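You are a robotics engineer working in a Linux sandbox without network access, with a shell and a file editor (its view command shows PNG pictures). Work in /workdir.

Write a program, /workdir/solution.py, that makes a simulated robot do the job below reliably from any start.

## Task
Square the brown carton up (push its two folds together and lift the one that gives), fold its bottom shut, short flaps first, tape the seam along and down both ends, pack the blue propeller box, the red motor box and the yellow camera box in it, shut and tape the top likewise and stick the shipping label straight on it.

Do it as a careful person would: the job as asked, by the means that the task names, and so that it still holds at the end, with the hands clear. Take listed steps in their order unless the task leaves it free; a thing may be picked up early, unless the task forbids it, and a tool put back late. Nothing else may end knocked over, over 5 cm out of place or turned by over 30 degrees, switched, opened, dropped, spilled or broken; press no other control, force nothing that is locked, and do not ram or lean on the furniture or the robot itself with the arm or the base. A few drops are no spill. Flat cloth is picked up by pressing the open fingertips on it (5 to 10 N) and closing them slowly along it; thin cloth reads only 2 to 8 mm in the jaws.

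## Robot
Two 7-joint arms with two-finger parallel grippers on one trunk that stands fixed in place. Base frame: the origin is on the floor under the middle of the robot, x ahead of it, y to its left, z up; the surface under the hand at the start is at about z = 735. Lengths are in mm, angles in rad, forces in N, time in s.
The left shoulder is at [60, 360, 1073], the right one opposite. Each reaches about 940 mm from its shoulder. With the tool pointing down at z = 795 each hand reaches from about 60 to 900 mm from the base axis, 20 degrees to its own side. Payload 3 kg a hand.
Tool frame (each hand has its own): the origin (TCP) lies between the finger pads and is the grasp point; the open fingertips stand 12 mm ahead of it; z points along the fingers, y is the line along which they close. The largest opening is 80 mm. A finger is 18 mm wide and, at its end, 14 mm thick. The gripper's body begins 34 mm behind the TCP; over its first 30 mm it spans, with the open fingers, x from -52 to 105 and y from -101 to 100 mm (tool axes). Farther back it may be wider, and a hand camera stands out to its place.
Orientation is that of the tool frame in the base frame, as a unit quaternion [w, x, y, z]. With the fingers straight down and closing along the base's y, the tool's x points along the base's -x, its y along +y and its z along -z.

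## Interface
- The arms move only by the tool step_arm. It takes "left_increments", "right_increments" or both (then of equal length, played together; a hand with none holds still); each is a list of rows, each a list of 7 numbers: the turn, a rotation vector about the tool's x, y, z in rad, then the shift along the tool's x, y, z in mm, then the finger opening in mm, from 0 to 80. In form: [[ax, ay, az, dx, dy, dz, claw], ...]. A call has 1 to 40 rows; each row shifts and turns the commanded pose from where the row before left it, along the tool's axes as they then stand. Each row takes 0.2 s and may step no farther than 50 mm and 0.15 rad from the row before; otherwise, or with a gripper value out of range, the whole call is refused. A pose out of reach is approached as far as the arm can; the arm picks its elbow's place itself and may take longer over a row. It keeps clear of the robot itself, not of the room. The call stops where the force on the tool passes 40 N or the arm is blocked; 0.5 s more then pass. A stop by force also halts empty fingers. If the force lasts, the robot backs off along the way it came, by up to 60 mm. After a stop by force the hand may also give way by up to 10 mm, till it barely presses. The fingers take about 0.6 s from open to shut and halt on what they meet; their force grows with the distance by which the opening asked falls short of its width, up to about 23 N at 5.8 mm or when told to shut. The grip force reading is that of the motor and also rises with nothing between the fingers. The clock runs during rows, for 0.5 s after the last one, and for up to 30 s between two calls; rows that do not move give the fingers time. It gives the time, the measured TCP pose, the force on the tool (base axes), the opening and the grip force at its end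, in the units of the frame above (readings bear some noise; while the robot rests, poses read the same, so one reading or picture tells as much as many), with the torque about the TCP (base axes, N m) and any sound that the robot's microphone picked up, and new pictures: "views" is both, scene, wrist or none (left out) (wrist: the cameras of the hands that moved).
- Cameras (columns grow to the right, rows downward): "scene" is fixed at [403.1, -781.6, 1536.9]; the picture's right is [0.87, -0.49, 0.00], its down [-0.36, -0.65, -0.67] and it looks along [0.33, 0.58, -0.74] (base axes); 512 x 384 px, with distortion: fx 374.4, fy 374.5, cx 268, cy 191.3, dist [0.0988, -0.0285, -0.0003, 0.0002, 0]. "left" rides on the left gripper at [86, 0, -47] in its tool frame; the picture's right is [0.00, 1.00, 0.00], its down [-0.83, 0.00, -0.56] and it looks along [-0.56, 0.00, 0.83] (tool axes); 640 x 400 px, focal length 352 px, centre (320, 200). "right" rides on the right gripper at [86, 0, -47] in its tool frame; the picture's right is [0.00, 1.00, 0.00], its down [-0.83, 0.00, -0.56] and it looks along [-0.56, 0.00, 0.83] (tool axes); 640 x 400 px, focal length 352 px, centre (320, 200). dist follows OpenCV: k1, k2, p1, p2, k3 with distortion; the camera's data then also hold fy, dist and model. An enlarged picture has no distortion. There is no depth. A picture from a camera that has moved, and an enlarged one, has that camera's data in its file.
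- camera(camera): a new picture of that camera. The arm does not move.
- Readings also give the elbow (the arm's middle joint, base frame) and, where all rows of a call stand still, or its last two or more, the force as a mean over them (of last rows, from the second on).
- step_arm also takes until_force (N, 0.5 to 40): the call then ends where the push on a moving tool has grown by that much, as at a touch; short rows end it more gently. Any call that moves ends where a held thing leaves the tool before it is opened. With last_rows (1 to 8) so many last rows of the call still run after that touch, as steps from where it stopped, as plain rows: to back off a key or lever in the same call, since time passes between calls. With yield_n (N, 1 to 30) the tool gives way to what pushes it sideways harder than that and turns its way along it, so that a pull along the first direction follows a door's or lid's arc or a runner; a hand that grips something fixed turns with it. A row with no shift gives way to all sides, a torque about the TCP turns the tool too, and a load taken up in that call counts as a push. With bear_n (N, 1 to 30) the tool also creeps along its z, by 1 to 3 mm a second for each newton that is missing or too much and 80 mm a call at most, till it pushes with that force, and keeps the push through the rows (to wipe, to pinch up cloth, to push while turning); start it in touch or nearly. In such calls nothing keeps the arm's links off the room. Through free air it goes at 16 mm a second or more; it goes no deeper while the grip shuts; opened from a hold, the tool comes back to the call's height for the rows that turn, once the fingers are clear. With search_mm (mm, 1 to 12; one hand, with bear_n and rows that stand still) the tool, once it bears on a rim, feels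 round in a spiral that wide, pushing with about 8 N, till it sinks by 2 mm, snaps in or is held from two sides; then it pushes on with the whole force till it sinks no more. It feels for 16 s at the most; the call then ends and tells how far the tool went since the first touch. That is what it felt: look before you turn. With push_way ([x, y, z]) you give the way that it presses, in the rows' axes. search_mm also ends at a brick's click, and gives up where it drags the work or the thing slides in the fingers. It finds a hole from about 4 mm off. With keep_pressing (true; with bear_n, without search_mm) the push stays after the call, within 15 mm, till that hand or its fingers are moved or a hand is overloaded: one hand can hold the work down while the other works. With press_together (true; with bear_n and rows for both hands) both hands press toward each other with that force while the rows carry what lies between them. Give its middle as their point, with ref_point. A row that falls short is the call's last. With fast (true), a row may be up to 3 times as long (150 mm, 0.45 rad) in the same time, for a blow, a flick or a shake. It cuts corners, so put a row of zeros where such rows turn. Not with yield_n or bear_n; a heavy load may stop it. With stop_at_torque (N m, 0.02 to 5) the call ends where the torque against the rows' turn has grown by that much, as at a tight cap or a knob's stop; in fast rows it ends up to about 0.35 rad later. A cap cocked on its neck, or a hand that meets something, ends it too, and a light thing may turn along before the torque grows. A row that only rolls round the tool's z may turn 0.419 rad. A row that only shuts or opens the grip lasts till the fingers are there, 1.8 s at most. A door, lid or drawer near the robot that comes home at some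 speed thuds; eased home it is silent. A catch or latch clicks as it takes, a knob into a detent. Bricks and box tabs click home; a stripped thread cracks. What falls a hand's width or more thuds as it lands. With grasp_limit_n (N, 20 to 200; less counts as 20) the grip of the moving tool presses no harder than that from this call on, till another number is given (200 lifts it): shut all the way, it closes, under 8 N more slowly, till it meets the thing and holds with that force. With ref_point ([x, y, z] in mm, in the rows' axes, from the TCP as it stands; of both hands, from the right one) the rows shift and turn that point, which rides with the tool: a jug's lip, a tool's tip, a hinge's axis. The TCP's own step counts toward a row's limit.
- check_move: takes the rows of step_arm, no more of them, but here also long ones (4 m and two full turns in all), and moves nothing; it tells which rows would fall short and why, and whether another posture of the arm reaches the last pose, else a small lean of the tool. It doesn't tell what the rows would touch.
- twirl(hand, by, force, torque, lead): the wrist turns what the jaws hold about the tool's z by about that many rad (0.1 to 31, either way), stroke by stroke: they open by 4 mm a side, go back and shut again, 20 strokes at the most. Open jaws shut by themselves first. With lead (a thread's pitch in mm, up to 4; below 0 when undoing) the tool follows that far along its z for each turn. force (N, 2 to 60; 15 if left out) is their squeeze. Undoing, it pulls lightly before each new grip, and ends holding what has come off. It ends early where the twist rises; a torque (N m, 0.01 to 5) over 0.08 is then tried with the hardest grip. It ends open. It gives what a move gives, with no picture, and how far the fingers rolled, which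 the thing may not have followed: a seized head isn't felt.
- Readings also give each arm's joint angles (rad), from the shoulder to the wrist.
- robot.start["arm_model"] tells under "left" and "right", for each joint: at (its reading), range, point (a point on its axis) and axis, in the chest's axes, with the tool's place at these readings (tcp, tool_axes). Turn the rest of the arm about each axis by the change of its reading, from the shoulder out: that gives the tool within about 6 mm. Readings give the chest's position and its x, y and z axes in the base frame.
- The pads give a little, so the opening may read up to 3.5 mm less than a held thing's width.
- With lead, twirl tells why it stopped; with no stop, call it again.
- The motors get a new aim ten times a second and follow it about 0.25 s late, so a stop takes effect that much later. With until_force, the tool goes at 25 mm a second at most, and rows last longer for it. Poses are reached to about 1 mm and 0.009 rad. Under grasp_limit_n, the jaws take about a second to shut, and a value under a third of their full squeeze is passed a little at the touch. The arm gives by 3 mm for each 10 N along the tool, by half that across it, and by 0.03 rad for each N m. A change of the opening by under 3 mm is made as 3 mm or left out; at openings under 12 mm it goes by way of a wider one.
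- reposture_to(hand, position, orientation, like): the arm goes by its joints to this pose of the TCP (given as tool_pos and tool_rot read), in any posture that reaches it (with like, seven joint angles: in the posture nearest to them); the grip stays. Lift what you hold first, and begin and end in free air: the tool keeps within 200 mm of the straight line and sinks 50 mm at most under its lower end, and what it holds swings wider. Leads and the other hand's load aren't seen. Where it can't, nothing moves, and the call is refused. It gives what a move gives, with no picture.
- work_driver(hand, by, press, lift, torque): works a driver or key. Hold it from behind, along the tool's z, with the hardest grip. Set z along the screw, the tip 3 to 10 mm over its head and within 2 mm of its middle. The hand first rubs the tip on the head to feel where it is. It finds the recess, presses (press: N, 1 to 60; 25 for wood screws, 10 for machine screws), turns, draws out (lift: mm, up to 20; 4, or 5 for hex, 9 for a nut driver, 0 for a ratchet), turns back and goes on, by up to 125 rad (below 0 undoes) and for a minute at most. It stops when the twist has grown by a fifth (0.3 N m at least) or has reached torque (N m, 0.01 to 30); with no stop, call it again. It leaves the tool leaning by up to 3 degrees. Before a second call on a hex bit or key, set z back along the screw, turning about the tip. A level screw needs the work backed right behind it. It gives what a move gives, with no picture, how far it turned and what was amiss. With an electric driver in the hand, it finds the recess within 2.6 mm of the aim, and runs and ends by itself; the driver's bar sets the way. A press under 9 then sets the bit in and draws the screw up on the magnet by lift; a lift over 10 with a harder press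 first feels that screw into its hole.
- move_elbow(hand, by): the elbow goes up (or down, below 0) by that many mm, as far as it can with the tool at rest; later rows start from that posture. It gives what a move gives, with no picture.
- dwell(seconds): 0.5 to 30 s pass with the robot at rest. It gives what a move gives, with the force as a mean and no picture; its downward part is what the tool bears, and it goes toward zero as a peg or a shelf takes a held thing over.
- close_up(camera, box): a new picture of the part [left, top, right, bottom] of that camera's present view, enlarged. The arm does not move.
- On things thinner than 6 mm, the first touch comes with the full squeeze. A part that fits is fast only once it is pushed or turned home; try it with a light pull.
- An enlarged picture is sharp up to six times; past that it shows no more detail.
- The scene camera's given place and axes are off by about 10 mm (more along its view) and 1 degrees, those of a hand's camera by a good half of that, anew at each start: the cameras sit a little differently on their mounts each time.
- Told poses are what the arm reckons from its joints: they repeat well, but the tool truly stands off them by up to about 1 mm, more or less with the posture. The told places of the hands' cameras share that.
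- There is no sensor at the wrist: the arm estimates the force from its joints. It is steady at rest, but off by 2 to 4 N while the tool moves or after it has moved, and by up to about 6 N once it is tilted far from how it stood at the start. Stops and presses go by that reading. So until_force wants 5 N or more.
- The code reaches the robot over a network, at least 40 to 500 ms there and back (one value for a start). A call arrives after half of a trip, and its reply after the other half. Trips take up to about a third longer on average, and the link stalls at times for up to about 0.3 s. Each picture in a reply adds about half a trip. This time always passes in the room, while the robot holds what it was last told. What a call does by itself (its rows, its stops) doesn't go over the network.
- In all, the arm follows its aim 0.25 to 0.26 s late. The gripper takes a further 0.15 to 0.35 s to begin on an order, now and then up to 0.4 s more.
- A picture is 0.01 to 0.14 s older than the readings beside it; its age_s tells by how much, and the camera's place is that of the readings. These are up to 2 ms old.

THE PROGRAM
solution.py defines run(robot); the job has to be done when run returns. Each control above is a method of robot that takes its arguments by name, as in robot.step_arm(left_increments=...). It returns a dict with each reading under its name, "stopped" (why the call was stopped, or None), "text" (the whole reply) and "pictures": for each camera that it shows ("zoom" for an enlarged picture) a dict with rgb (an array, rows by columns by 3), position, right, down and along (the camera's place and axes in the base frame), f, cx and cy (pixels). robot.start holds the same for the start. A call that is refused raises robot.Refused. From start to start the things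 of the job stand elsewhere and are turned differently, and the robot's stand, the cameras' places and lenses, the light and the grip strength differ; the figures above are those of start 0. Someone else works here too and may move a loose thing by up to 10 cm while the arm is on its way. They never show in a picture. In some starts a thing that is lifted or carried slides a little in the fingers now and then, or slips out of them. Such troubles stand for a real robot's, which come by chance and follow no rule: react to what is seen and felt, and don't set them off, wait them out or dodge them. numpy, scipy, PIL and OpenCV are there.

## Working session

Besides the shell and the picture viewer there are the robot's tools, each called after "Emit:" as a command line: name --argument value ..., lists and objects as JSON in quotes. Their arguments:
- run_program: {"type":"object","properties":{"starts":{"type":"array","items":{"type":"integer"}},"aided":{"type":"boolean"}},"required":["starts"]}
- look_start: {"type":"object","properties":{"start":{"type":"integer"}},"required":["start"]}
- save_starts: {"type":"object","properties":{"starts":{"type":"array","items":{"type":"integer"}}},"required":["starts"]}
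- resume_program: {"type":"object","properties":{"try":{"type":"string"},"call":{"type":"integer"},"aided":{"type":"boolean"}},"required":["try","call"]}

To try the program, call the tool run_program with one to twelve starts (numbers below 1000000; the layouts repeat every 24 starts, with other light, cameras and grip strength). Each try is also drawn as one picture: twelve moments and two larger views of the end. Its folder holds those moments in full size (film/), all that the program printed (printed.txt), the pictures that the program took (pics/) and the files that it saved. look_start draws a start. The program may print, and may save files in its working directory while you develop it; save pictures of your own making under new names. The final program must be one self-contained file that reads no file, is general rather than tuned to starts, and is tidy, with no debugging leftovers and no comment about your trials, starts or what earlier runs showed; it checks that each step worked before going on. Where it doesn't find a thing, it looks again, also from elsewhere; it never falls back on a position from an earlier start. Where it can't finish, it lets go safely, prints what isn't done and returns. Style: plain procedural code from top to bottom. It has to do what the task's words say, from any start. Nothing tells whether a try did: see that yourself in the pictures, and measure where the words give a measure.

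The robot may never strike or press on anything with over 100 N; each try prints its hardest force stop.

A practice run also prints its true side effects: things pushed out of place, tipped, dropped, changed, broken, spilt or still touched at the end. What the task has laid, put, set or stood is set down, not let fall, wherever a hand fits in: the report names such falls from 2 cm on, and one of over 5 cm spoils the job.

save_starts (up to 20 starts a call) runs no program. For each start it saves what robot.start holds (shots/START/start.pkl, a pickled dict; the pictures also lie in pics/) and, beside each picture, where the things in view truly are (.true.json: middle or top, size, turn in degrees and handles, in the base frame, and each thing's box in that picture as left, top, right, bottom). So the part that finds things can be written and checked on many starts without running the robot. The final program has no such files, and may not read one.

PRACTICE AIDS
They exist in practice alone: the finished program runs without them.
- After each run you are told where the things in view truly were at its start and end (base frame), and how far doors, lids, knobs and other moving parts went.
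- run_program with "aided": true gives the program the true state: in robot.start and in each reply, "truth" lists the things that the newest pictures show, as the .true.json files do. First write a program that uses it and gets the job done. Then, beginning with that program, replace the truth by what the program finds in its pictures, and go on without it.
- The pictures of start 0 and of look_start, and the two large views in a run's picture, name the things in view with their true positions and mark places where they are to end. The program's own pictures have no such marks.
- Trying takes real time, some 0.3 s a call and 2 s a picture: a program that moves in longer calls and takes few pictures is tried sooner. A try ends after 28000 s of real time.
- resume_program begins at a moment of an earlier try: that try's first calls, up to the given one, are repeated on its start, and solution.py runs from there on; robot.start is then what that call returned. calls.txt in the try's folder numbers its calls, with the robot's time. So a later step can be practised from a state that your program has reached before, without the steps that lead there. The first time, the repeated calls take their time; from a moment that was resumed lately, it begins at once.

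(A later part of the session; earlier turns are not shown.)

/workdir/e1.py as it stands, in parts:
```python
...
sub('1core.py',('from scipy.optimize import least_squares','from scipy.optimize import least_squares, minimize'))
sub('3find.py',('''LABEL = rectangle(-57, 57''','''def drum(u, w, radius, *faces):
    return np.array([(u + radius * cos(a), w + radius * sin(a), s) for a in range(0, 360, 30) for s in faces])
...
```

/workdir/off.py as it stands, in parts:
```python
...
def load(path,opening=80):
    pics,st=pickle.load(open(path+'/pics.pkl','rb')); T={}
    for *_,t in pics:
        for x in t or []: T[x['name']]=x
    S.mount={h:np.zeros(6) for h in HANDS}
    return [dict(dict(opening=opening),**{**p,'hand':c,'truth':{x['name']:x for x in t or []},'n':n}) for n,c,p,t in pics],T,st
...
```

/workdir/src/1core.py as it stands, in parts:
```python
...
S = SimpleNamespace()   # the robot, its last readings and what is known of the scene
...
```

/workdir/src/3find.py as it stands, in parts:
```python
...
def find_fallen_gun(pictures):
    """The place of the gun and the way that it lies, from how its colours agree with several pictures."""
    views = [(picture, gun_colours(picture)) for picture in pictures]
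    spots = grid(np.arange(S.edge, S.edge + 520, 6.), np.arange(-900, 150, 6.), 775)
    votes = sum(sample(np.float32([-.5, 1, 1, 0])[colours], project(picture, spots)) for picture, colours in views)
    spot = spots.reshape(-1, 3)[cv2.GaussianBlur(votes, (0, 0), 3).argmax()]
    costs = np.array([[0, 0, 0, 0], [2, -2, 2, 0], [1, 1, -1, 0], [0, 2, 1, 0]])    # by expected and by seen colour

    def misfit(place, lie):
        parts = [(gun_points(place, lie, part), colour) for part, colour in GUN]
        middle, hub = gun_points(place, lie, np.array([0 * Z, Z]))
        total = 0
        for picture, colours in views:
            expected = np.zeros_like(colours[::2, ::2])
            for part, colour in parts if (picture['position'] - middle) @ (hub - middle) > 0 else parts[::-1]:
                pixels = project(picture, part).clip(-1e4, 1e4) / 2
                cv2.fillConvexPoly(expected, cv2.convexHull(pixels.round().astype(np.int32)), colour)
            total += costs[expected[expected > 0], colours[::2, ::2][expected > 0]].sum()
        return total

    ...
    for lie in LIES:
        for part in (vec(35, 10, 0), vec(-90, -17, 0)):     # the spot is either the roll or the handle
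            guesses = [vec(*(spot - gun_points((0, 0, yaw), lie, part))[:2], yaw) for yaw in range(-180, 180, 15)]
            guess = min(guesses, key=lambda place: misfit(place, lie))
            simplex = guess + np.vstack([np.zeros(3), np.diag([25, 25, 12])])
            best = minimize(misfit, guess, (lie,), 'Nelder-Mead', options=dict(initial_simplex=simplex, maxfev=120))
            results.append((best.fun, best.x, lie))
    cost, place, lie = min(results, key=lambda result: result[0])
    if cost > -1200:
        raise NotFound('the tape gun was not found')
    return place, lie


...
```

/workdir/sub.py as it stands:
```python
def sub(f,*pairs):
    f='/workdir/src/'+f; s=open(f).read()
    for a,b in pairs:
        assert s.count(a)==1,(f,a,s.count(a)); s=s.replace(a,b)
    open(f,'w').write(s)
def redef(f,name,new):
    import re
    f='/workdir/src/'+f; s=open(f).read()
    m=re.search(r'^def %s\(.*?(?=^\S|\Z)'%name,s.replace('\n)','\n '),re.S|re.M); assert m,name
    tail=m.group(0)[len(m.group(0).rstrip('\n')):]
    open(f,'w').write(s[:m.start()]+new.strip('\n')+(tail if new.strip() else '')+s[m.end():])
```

View /workdir/v/a.png

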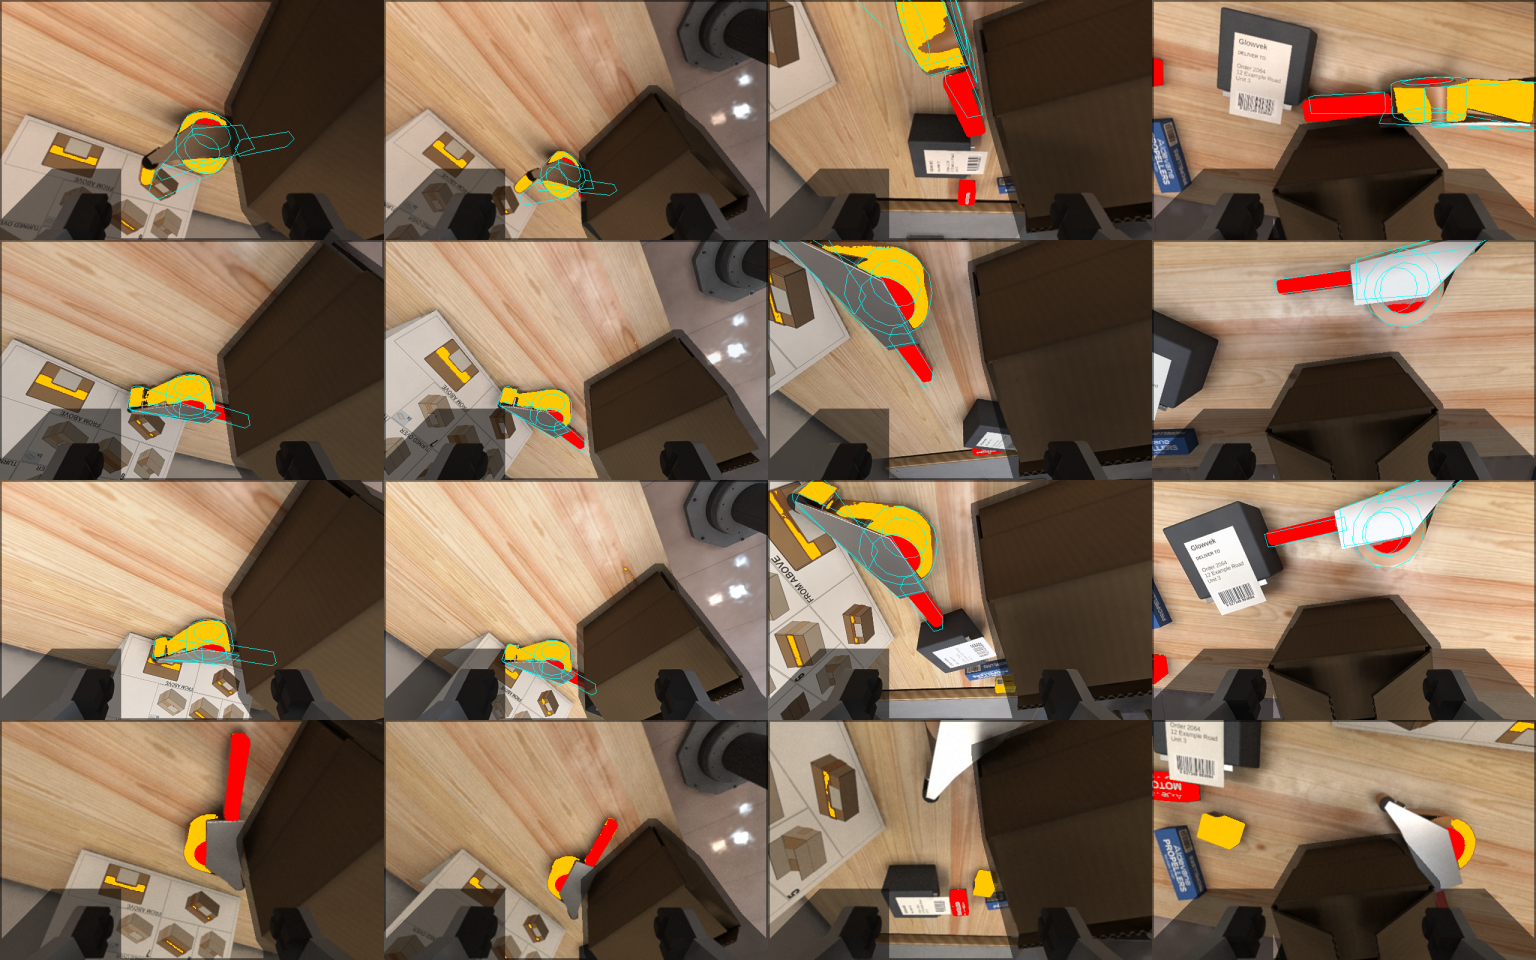

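```bash
cd /workdir && cat > g7.py <<'E'
from off import *
from multiprocessing import Pool
import re
def sets(run):
    P,T,st=load(run); out=[]; cur=[]
    P=[p for p in P if p['hand']=='right']
    n=11 if run.split('/')[-1][:3]=='130' else 9
    # sets end with a known last view; take the final one of failed runs plus those found by spacing
    return P,st,n
def job(a):
    run,end=a
    P,st,n=sets(run); vars(S).update(st); pics=P[end-n:end or None]
    tr=[t for t in (p['truth'].get('red tape gun') for p in pics) if t]
    t=time.time()
    try: r=find_fallen_gun(pics)
    except Trouble as e: r=None
    return run,tr and (tr[-1]['centre'],tr[-1]['yaw'],tr[-1]['tilt']),r,getattr(S,'dbg',None),round(time.time()-t,1)
if __name__=='__main__':
    J=[('runs/130_start%d'%s,0) for s in(141,145,146,150,142)]+[('runs/129_start%d'%s,0) for s in(141,142,143,144,145,146,147,148)]+[('runs/122_start101',0)]
    with Pool(6) as p:
        for r in p.map(job,J): print(*r)
E
python3 - <<'E'
from sub import *
sub('3find.py',("np.arange(-900, 150, 6.), 775)","np.arange(-900, 0, 6.), 775)"),("    if cost > -1200:","    S.dbg=(spot[:2],cost)\n    if cost > -1200:"))
E
python3 g7.py; nproc
```

```text
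runs/130_start141 ([770.0, -178.0, 793.0], -71.0, 90) None (array([ 854.6, -156. ]), np.float64(-806.0)) 23.2
runs/130_start145 ([917.0, -176.0, 762.0], -85.0, 176) None (array([ 882.9, -234. ]), np.float64(0.0)) 24.3
runs/130_start146 ([716.0, -247.0, 762.0], 36.0, 176) None (array([ 771.7, -258. ]), np.float64(0.0)) 23.7
runs/130_start150 ([883.0, -142.0, 762.0], -72.0, 176) None (array([ 862.7, -210. ]), np.float64(0.0)) 24.0
runs/130_start142 ([913.0, -301.0, 784.0], 127.0, 90) (array([ 911.74, -301.47,  127.07]), 'on its roll') (array([ 870., -270.]), np.float64(-16871.0)) 24.0
runs/129_start141 ([766.0, -182.0, 784.0], -99.0, 90) None (array([ 836.6, -162. ]), np.float64(-20.0)) 19.0
runs/129_start142 ([776.0, -119.0, 784.0], -47.0, 90) None (array([845.1, -84. ]), np.float64(0.0)) 20.8
runs/129_start143 ([1016.0, -130.0, 815.0], -171.0, 90) (array([1006.14, -134.04, -175.13]), 'on its nose') (array([ 982.5, -126. ]), np.float64(-1785.0)) 21.2
runs/129_start144 ([918.0, -149.0, 762.0], -142.0, 176) None (array([ 831.8, -204. ]), np.float64(-21.0)) 21.2
runs/129_start145 ([831.0, -313.0, 822.0], 61.0, 90) (array([ 828.73, -314.97,   59.77]), 'on its nose') (array([ 846.9, -300. ]), np.float64(-17998.0)) 21.1
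runs/129_start146 ([657.0, -226.0, 762.0], 16.0, 176) (array([ 659.25, -224.58,   16.99]), 'plate up') (array([ 693.6, -258. ]), np.float64(-10121.0)) 20.9
runs/129_start147 ([978.0, -64.0, 764.0], -120.0, 0) (array([ 974.51,  -66.35, -120.43]), 'hub up') (array([ 965., -114.]), np.float64(-1896.0)) 20.5
runs/129_start148 [] (array([ 978.09,    4.58, -160.44]), 'hub up') (array([979.,  -6.]), np.float64(-2378.0)) 10.4
runs/122_start101 [] None (array([ 959.5, -210. ]), np.float64(0.0)) 6.8
2
```

```bash
cd /workdir && python3 - <<'E'
from sub import *
sub('3find.py',("np.array([[0, 0, 0, 0], [2, -2, 2, 0], [1, 1, -1, 0], [0, 2, 1, 0]])    # by expected and by seen colour","np.array([[0, 0, 0, 0], [2, -6, 2, 0], [1, 1, -3, 0], [0, 2, 1, 0]])    # by expected and by seen colour"),
("np.zeros_like(colours[::2, ::2])","np.zeros_like(colours[::3, ::3])"),("colours[::2, ::2][expected > 0]","colours[::3, ::3][expected > 0]"),(".clip(-1e4, 1e4) / 2",".clip(-1e4, 1e4) / 3"))
E
sed -i 's/Pool(6)/Pool(2)/' g7.py; python3 g7.py
```

```text
runs/130_start141 ([770.0, -178.0, 793.0], -71.0, 90) (array([ 705.89, -107.12,  -36.47]), 'hub up') (array([ 854.6, -156. ]), np.float64(-3082.0)) 6.7
runs/130_start145 ([917.0, -176.0, 762.0], -85.0, 176) (array([ 919.02, -175.69,  -83.83]), 'plate up') (array([ 882.9, -234. ]), np.float64(-13545.0)) 6.4
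runs/130_start146 ([716.0, -247.0, 762.0], 36.0, 176) (array([ 716.66, -245.04,   36.73]), 'plate up') (array([ 771.7, -258. ]), np.float64(-14282.0)) 6.3
runs/130_start150 ([883.0, -142.0, 762.0], -72.0, 176) (array([ 885.38, -140.92,  -71.48]), 'plate up') (array([ 862.7, -210. ]), np.float64(-11024.0)) 6.6
runs/130_start142 ([913.0, -301.0, 784.0], 127.0, 90) (array([ 911.35, -301.49,  127.21]), 'on its roll') (array([ 870., -270.]), np.float64(-28078.0)) 7.0
runs/129_start141 ([766.0, -182.0, 784.0], -99.0, 90) None (array([ 836.6, -162. ]), np.float64(-761.0)) 5.4
runs/129_start142 ([776.0, -119.0, 784.0], -47.0, 90) (array([ 781.22, -124.06,  -53.58]), 'on its roller') (array([845.1, -84. ]), np.float64(-7249.0)) 5.5
runs/129_start143 ([1016.0, -130.0, 815.0], -171.0, 90) (array([1005.94, -132.47, -172.72]), 'on its nose') (array([ 982.5, -126. ]), np.float64(-4485.0)) 5.2
runs/129_start144 ([918.0, -149.0, 762.0], -142.0, 176) (array([ 911.89, -147.84, -159.55]), 'hub up') (array([ 831.8, -204. ]), np.float64(-1650.0)) 5.1
runs/129_start145 ([831.0, -313.0, 822.0], 61.0, 90) (array([ 827.56, -314.45,   60.66]), 'on its nose') (array([ 846.9, -300. ]), np.float64(-27634.0)) 5.4
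runs/129_start146 ([657.0, -226.0, 762.0], 16.0, 176) (array([ 658.15, -225.45,   16.75]), 'plate up') (array([ 693.6, -258. ]), np.float64(-16090.0)) 5.5
runs/129_start147 ([978.0, -64.0, 764.0], -120.0, 0) (array([ 975.88,  -66.47, -119.94]), 'hub up') (array([ 965., -114.]), np.float64(-4294.0)) 5.2
runs/129_start148 [] (array([ 976.37,    3.64, -160.1 ]), 'hub up') (array([979.,  -6.]), np.float64(-3990.0)) 4.3
runs/122_start101 [] (array([1005.95, -115.09, -108.4 ]), 'plate up') (array([ 959.5, -210. ]), np.float64(-4766.0)) 4.6
```

```bash
cd /workdir && cat src/3find.py
```

```text
# ---------------------------------------------------------------- finding things

def shades(picture):
    return np.log(picture['rgb'].astype(np.float32) + 20)


def colour_mask(picture, colour, warmth=.16):
    """The pixels of a colour; 'warmth' is how much redder than blue a white thing may look."""
    red, green, blue = cv2.split(cv2.GaussianBlur(shades(picture), (0, 0), 1))
    mask = {'blue': (blue - red > .2) & (blue - green > .08),
            'red': (red - green > .4) & (red - green > 2.2 * (green - blue)),
            'yellow': (green - blue > .5) & (green - blue > 2.6 * (red - green)),
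            'white': (red - blue < warmth) & (blue > np.percentile(red, 90) - .3)}[colour]
    return mask.astype(np.uint8)


def blobs(picture, mask, z):
    """Outlines of a mask's patches, largest first, with their middles and areas at height z."""
    mask = cv2.morphologyEx(mask, cv2.MORPH_CLOSE, np.ones((5, 5)))
    found = []
    for contour in cv2.findContours(mask, cv2.RETR_EXTERNAL, cv2.CHAIN_APPROX_SIMPLE)[0]:
        hull = cv2.convexHull(contour)[:, 0]
        if cv2.contourArea(contour) > 60:
            points = on_plane(picture, hull.astype(float), z)[:, :2].astype(np.float32)
            found.append((hull, vec(*cv2.minAreaRect(points)[0]), cv2.contourArea(points)))
    return sorted(found, key=lambda blob: -blob[2])


def filled(picture, hulls):
    image = np.zeros(picture['rgb'].shape[:2], np.float32)
    for hull in hulls:
        cv2.fillConvexPoly(image, hull, 1)
    return image


def overlap(picture, patch, place, *parts):
    """How well a patch of the picture agrees with the outline of a model's parts at a place, from 0 to 1."""
    corners = [project(picture, placed(place[None], np.array([edge[0] for edge in part]))[0]) for part in parts]
    model = filled(picture, [cv2.convexHull(c.round().astype(np.int32)) for c in corners])
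    seen = in_view(picture, np.dstack(np.indices(patch.shape)[::-1]))
    return (model * patch)[seen].sum() / (np.maximum(model, patch)[seen].sum() + 1)


def loop(points):
    return [(vec(*a), vec(*b)) for a, b in zip(points, [*points[1:], points[0]])]


def rectangle(x0, x1, y0, y1, z):
    return loop([(x0, y0, z), (x1, y0, z), (x1, y1, z), (x0, y1, z)])


def cuboid(x0, x1, y0, y1, z0, z1):
    """The edges of a block; each names the outward normals of the faces that it bounds."""
    edges = rectangle(x0, x1, y0, y1, z1)
    normals = [-Y, X, Y, -X]
    for k, (a, b) in enumerate(rectangle(x0, x1, y0, y1, z0)):
        edges += [(a, b, normals[k]), (a, a + Z * (z1 - z0), normals[k], normals[k - 1])]
    return edges


def placed(places, points):
    """Points of a model at each of the places."""
    c, s = cos(places[:, 2:]), sin(places[:, 2:])
    x, y, z = points.T
    return np.stack(np.broadcast_arrays(places[:, :1] + c * x - s * y, places[:, 1:2] + s * x + c * y, z), -1)


def fit(picture, image, edges, guess, span, turn, contrast=.2, unseen=0):
    """The place near the guess where a model's edges best match an image's, and the share that match.

    An edge out of view is rated 'unseen', on a scale from 0 for no match to 1 for a perfect one.
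    """
    starts = np.array([edge[0] for edge in edges])
    ends = np.array([edge[1] for edge in edges])
    lengths = np.linalg.norm(ends - starts, axis=1)
    counts = np.ceil(lengths * 110 / lengths.sum()).astype(int)
    which = np.repeat(np.arange(len(edges)), counts)
    along = np.concatenate([(np.arange(n) + .5) / n for n in counts])[:, None]
    points = starts[which] * (1 - along) + ends[which] * along
    ahead = points + (ends - starts)[which] / lengths[which, None]
    faces = np.array([[*edge[2:], Z, Z][:2] if len(edge) != 3 else [edge[2]] * 2 for edge in edges])[which]
    eye = camera(picture)[0]
    pixel = np.linalg.norm(placed(vec(*guess)[None], points)[0].mean(0) - eye) / picture['f']
    radius = np.linalg.norm(points[:, :2], axis=1).max()

    def rate(places, slopes):
        world = placed(places, points)
        pixels = project(picture, world)
        run = project(picture, placed(places, ahead)) - pixels
        run /= np.linalg.norm(run, axis=-1, keepdims=True) + 1e-9
        gx, gy = (sample(slope, pixels).reshape(*pixels.shape[:2], -1) for slope in slopes)
        across = np.sqrt(np.mean((gy * run[..., :1] - gx * run[..., 1:]) ** 2, -1))
        lengthwise = np.sqrt(np.mean((gx * run[..., :1] + gy * run[..., 1:]) ** 2, -1))
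        normals = [placed(places * Z, faces[:, k]) for k in (0, 1)]
        facing = np.maximum(*[((eye - world) * n).sum(-1) for n in normals]) > 0
        match = across / (across + contrast) - .6 * lengthwise / (lengthwise + contrast)
        match = np.where(in_view(picture, pixels), match, unseen) * facing
        return match.sum(1) / facing.sum(1), (match > .25).sum(1) / facing.sum(1)

    def lattice(reach, step):
        return np.arange(-np.ceil(reach / step), np.ceil(reach / step) + 1) * step

    step = max(span / 14, 2 * pixel)
    offsets = np.meshgrid(lattice(span, step), lattice(span, step), lattice(turn, np.degrees(1.5 * step / radius)))
    best = (guess + np.stack(offsets, -1).reshape(-1, 3))[:, None]
    around = np.stack(np.meshgrid(*[[0, -1, 1]] * 3), -1).reshape(-1, 3) * vec(1, 1, np.degrees(1 / radius))
    while step > pixel / 8:
        blur = max(.6 * step / pixel, 1)
        smooth = cv2.GaussianBlur(image, (0, 0), blur)
        slopes = [cv2.Sobel(smooth, -1, *order) * blur * .31 for order in ((1, 0), (0, 1))]
        if best.shape[1] == 1:
            batches = np.array_split(best[:, 0], len(best) // 2000 + 1)
            scores = np.concatenate([rate(batch, slopes)[0] for batch in batches])
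            best = best[np.argsort(-scores)[:40], 0]
        step /= 2
        for _ in range(2):
            tries = best[:, None] + around * step
            scores = rate(tries.reshape(-1, 3), slopes)[0].reshape(len(best), -1)
            best = tries[np.arange(len(best)), scores.argmax(1)]
        best = best[np.argsort(-scores.max(1))[:max(len(best) // 2, 3)]]
    return best[0], rate(best[:1], slopes)[1][0]


def table_rim(picture, points):
    """How far the light falls across each of the rows of points, in the median."""
    pixels = project(picture, points)
    light = np.where(in_view(picture, pixels), sample(shades(picture)[..., 0], pixels), np.nan)
    return np.median(np.nan_to_num(light[:-8] - light[8:]), axis=1)


def find_table(from_above, from_front):
    """The x of the table's front edge and the y of its left end."""
    xs, ys = np.arange(from_above['position'][0], 350, -1.), np.arange(200, 600.)
    edge = xs[4 + table_rim(from_above, grid(xs, np.arange(-50, 280, 5.), TABLE)).argmax()]
    fall = table_rim(from_front, grid(np.arange(edge + 20, edge + 230, 5.), ys, TABLE).swapaxes(0, 1))
    return edge, ys[4 + np.argmax(fall > .7 * fall.max())]


BOXES = {'blue': (140, 40, 30), 'red': (85, 45, 35), 'yellow': (60, 45, 35)}


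def find_box(picture, colour):
    """The place of a box on the table and its length, width and height as it lies."""
    a, b, c = BOXES[colour]
    for hull, middle, area in blobs(picture, colour_mask(picture, colour), TABLE + c / 2):
        whole = in_view(picture, hull).all()
        on_table = middle[0] > S.edge - 20 and -330 < middle[1] < S.end + 10
        if on_table and .6 * b * (c if whole else a) < area < 4 * a * b:
            patch, results = filled(picture, [hull]), []
            image, span = np.dstack([shades(picture), patch]), 14 if whole else 14 + a / 4
            for size in ((a, b, c), (a, c, b), (b, c, a)):
                edges = cuboid(-size[0] / 2, size[0] / 2, -size[1] / 2, size[1] / 2, TABLE, TABLE + size[2])
                place = fit(picture, image, edges, vec(*middle, 0), span, 90, unseen=.3)[0]
                results.append((overlap(picture, patch, place, edges), place, size))
                if results[0][0] > .88:
                    break
            agreement, place, size = max(results, key=lambda result: result[0] + .06 * (result[2][2] == c))
            if agreement > .75:
                return place, size


HANDLE = cuboid(-152.5, -26, -27, -8, 749.5, 778.5)
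HUB = loop([(34 + 36 * cos(a), 10.5 + 36 * sin(a), 790) for a in range(0, 360, 20)])


def find_gun(picture):
    """The place of the tape gun, from its red handle and hub."""
    red = blobs(picture, colour_mask(picture, 'red'), 780)
    parts = [(hull, middle) for hull, middle, area in red if middle[1] < -170 and area > 1200][:2]
    if len(parts) == 2:
        lengths = [max(cv2.minAreaRect(on_plane(picture, p[0] * 1., 780)[:, :2].astype(np.float32))[1]) for p in parts]
        hub, handle = (parts[k][1] for k in np.argsort(lengths))
        yaw = bearing(hub - handle) - 12
        guess = vec(*hub - rot(Z, yaw)[:2, :2] @ vec(34, 10.5), yaw)
        place, share = fit(picture, filled(picture, [part[0] for part in parts]), HANDLE + HUB, guess, 20, 12)
        if share > .45:
            return place


def confirm_gun(picture):
    """Whether a picture from close by shows the tape gun where it was seen before."""
    parts = [blob[0] for blob in blobs(picture, colour_mask(picture, 'red'), 780) if blob[2] > 300]
    patch = filled(picture, parts)
    place = fit(picture, patch, HANDLE + HUB, S.gun, 10, 4, unseen=.3)[0]
    return overlap(picture, patch, place, HANDLE, HUB) > .7 and np.linalg.norm(place[:2] - S.gun[:2]) < 9


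def drum(u, w, radius, *faces):
    return np.array([(u + radius * cos(a), w + radius * sin(a), s) for a in range(0, 360, 30) for s in faces])


# The gun's convex parts from its plate to its hub, each with its colour: 1 is red, 2 is tape and 3 is metal.
GUN = [(np.array([(-35, 15, -27), (66, 21, -27), (150, -45, -27), (145, -58, -27), (-30, -38, -27)]), 3),
       (drum(35, 10, 36, -25), 1), (np.array([edge[0] for edge in HANDLE]) - Z * 764, 1),
       (np.vstack([drum(141.5, -50.5, 12, -24, 24), drum(35, -42, 1, -24, 24)]), 2),
       (drum(35, 10, 53.5, -24, 24), 2), (drum(35, 10, 36, 26), 1)]
# The ways that the gun can lie: how it is turned from lying hub up, and how high its middle is.
LIES = {'hub up': (np.eye(3), 764), 'plate up': (rot(X, 180), 762),
        'on its roll': (rot(Y, -21.6) @ rot(X, -90), 784), 'on its nose': (rot(Y, 49.4) @ rot(X, -90), 822),
        'on its roller': (rot(Y, -7) @ rot(X, 90), 780)}


def gun_points(place, lie, points):
    """Where points of the gun are when it lies at a place."""
    turn, height = LIES[lie]
    return vec(*place[:2], height) + points @ (rot(Z, place[2]) @ turn).T


def gun_colours(picture):
    """Which pixels are red (1), which are tape (2), and which are hidden by the carton or the fingers (3)."""
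    red, _, blue = cv2.split(cv2.GaussianBlur(shades(picture), (0, 0), 1))
    colours = np.where(colour_mask(picture, 'red'), 1, 2 * (red - blue > np.median(red - blue) + .42))
    corners = placed(S.carton[None], np.array([edge[1] for edge in standing_edges(S.top, -30) + shut_edges(S.top)]))[0]
    carton = filled(picture, [cv2.convexHull(project(picture, corners).clip(-1e4, 1e4).astype(np.int32))])
    seen = in_view(picture, np.dstack(np.indices(carton.shape)[::-1])) & (cv2.dilate(carton, np.ones((15, 15))) == 0)
    return np.where(seen, colours, 3).astype(np.uint8)


def find_fallen_gun(pictures):
    """The place of the gun and the way that it lies, from how its colours agree with several pictures."""
    views = [(picture, gun_colours(picture)) for picture in pictures]
    spots = grid(np.arange(S.edge, S.edge + 520, 6.), np.arange(-900, 0, 6.), 775)
    votes = sum(sample(np.float32([-.5, 1, 1, 0])[colours], project(picture, spots)) for picture, colours in views)
    spot = spots.reshape(-1, 3)[cv2.GaussianBlur(votes, (0, 0), 3).argmax()]
    costs = np.array([[0, 0, 0, 0], [2, -6, 2, 0], [1, 1, -3, 0], [0, 2, 1, 0]])    # by expected and by seen colour

    def misfit(place, lie):
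        parts = [(gun_points(place, lie, part), colour) for part, colour in GUN]
        middle, hub = gun_points(place, lie, np.array([0 * Z, Z]))
        total = 0
        for picture, colours in views:
            expected = np.zeros_like(colours[::3, ::3])
            for part, colour in parts if (picture['position'] - middle) @ (hub - middle) > 0 else parts[::-1]:
                pixels = project(picture, part).clip(-1e4, 1e4) / 3
                cv2.fillConvexPoly(expected, cv2.convexHull(pixels.round().astype(np.int32)), colour)
            total += costs[expected[expected > 0], colours[::3, ::3][expected > 0]].sum()
        return total

    results = []
    for lie in LIES:
        for part in (vec(35, 10, 0), vec(-90, -17, 0)):     # the spot is either the roll or the handle
            guesses = [vec(*(spot - gun_points((0, 0, yaw), lie, part))[:2], yaw) for yaw in range(-180, 180, 15)]
            guess = min(guesses, key=lambda place: misfit(place, lie))
            simplex = guess + np.vstack([np.zeros(3), np.diag([25, 25, 12])])
            best = minimize(misfit, guess, (lie,), 'Nelder-Mead', options=dict(initial_simplex=simplex, maxfev=120))
            results.append((best.fun, best.x, lie))
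    cost, place, lie = min(results, key=lambda result: result[0])
    S.dbg=(spot[:2],cost)
    if cost > -1200:
        raise NotFound('the tape gun was not found')
    return place, lie


LABEL = rectangle(-57, 57, -38, 38, 810)


def find_label(picture):
    """The place of the label on its feeder; its forward axis points from the free end to the feeder."""
    for warmth in (.16, .3, .02):
        for hull, middle, area in blobs(picture, colour_mask(picture, 'white', warmth), 810):
            if S.edge + 80 < middle[0] < S.edge + 520 and -250 < middle[1] < S.end and 4000 < area < 13000:
                place, share = fit(picture, shades(picture), LABEL, vec(*middle, 0), 25, 60, contrast=.4)
                if share > .6:
                    return place


# The flat carton, about the middle of its lower long wall: bottom flaps toward -x, left fold at +y.
FLAT = (loop([(-133, 117, 742.5), (133, 117, 742.5), (133, -48, 748.5), (137, -48, 749), (137, -287, 749),
              (-137, -287, 749), (-137, -48, 749), (-133, -48, 748.5)])
        + [(vec(s * 51, -48, 747), vec(s * 133, -48, 747)) for s in (-1, 1)])
# The squared carton on its side, in the same axes.
ROOF = rectangle(-136, 136, -120, 120, 911)
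BOTTOM, TOP = 924, 840      # the height of the shut face when the bottom is up and when the top is up


def racked(edges, top):
    """The short flaps lock the carton 2.3 degrees short of square; turning it over mirrors the slant."""
    slant = .04 if top == BOTTOM else -.04
    return [(*(end + X * end[1] * slant for end in edge[:2]), *edge[2:]) for edge in edges]


def shut_edges(top):
    walls = cuboid(-123, 123, -88, 88, TABLE, top - 4)[4:]
    return racked(rectangle(-120, 120, -87.5, 87.5, top) + walls + [(vec(-118, 0, top), vec(118, 0, top))], top)


def standing_edges(top, spread, short_flaps_up=False):
    """The carton on end with its upper long flaps open, spread outward by an angle."""
    hinge, out, up = top - 1, 86.5 + 86 * sin(spread), top - 1 + 86 * cos(spread)
    edges = cuboid(-123, 123, -88, 88, TABLE, hinge - 2)[4:]
    for s in (-1, 1):
        edges += loop([(-118, s * 86.5, hinge), (-118, s * out, up), (118, s * out, up), (118, s * 86.5, hinge)])[:3]
        if short_flaps_up:
            edges += loop([(s * 121.5, y, top + z) for y, z in ((-83, -1), (-83, 81), (83, 81), (83, -1))])[:3]
        else:
            edges += [(vec(s * 122, -85, hinge - 2), vec(s * 122, 85, hinge - 2))]
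    return racked(edges, top)


SPREAD = 49     # how far the long top flaps lean outward during packing
OPEN = standing_edges(TOP, SPREAD, True)


def find_carton(picture, edges, guess, span=40, turn=12, least=.45):
    place, share = fit(picture, shades(picture), edges, guess, span, turn)
    if share > least:
        return place


def find_rack(picture, roof):
    """How many mm the lying carton's roof stands to the left of its floor, from the slant of its mouth."""
    middle, ahead, left = axes(roof, 910)
    light, racks = shades(picture).mean(2), np.arange(-40, 40, .5)
    down, across = np.linspace(.08, .92, 60)[:, None, None], np.arange(113, 131, .5)[:, None]

    def sharpness(rack, side):
        points = middle - ahead * 133 + left * side * across - (Z * 173 + left * rack) * down
        return np.sum(np.diff(sample(light, project(picture, points)).mean(0)) ** 2)

    return racks[np.argmax([sharpness(rack, -1) * sharpness(rack, 1) for rack in racks])]


def viewpoint(target, distance, spin=0, lean=0):
    """The pose from which a hand's camera sees the target a little above the middle of its picture."""
    R = rot(Z, spin) @ rot(Y, -lean) @ DOWN
    return target - R @ (vec(86, 0, -47) + distance * vec(-.49, 0, .87)), R, 80


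def around(target, distance, spins=(0, -35, 35), lean=0):
    """Viewpoints on a target from several sides, and then from higher up."""
    return [viewpoint(target, distance * far, spin, lean) for far in (1, 1.3) for spin in spins]


def seek(hand, what, finder, views, here=False):
    """Look for a thing from one viewpoint after another, if so asked beginning where the hand is."""
    for view in [None] * here + views:
        if view is not None:
            try:
                travel(over=min(SAFE, max(view[0][2], S.clear)), **{hand: view})
            except OutOfReach:
                pass
        found = finder(photograph(hand))
        if found is not None:
            return found
    raise NotFound(what + ' was not found')
```

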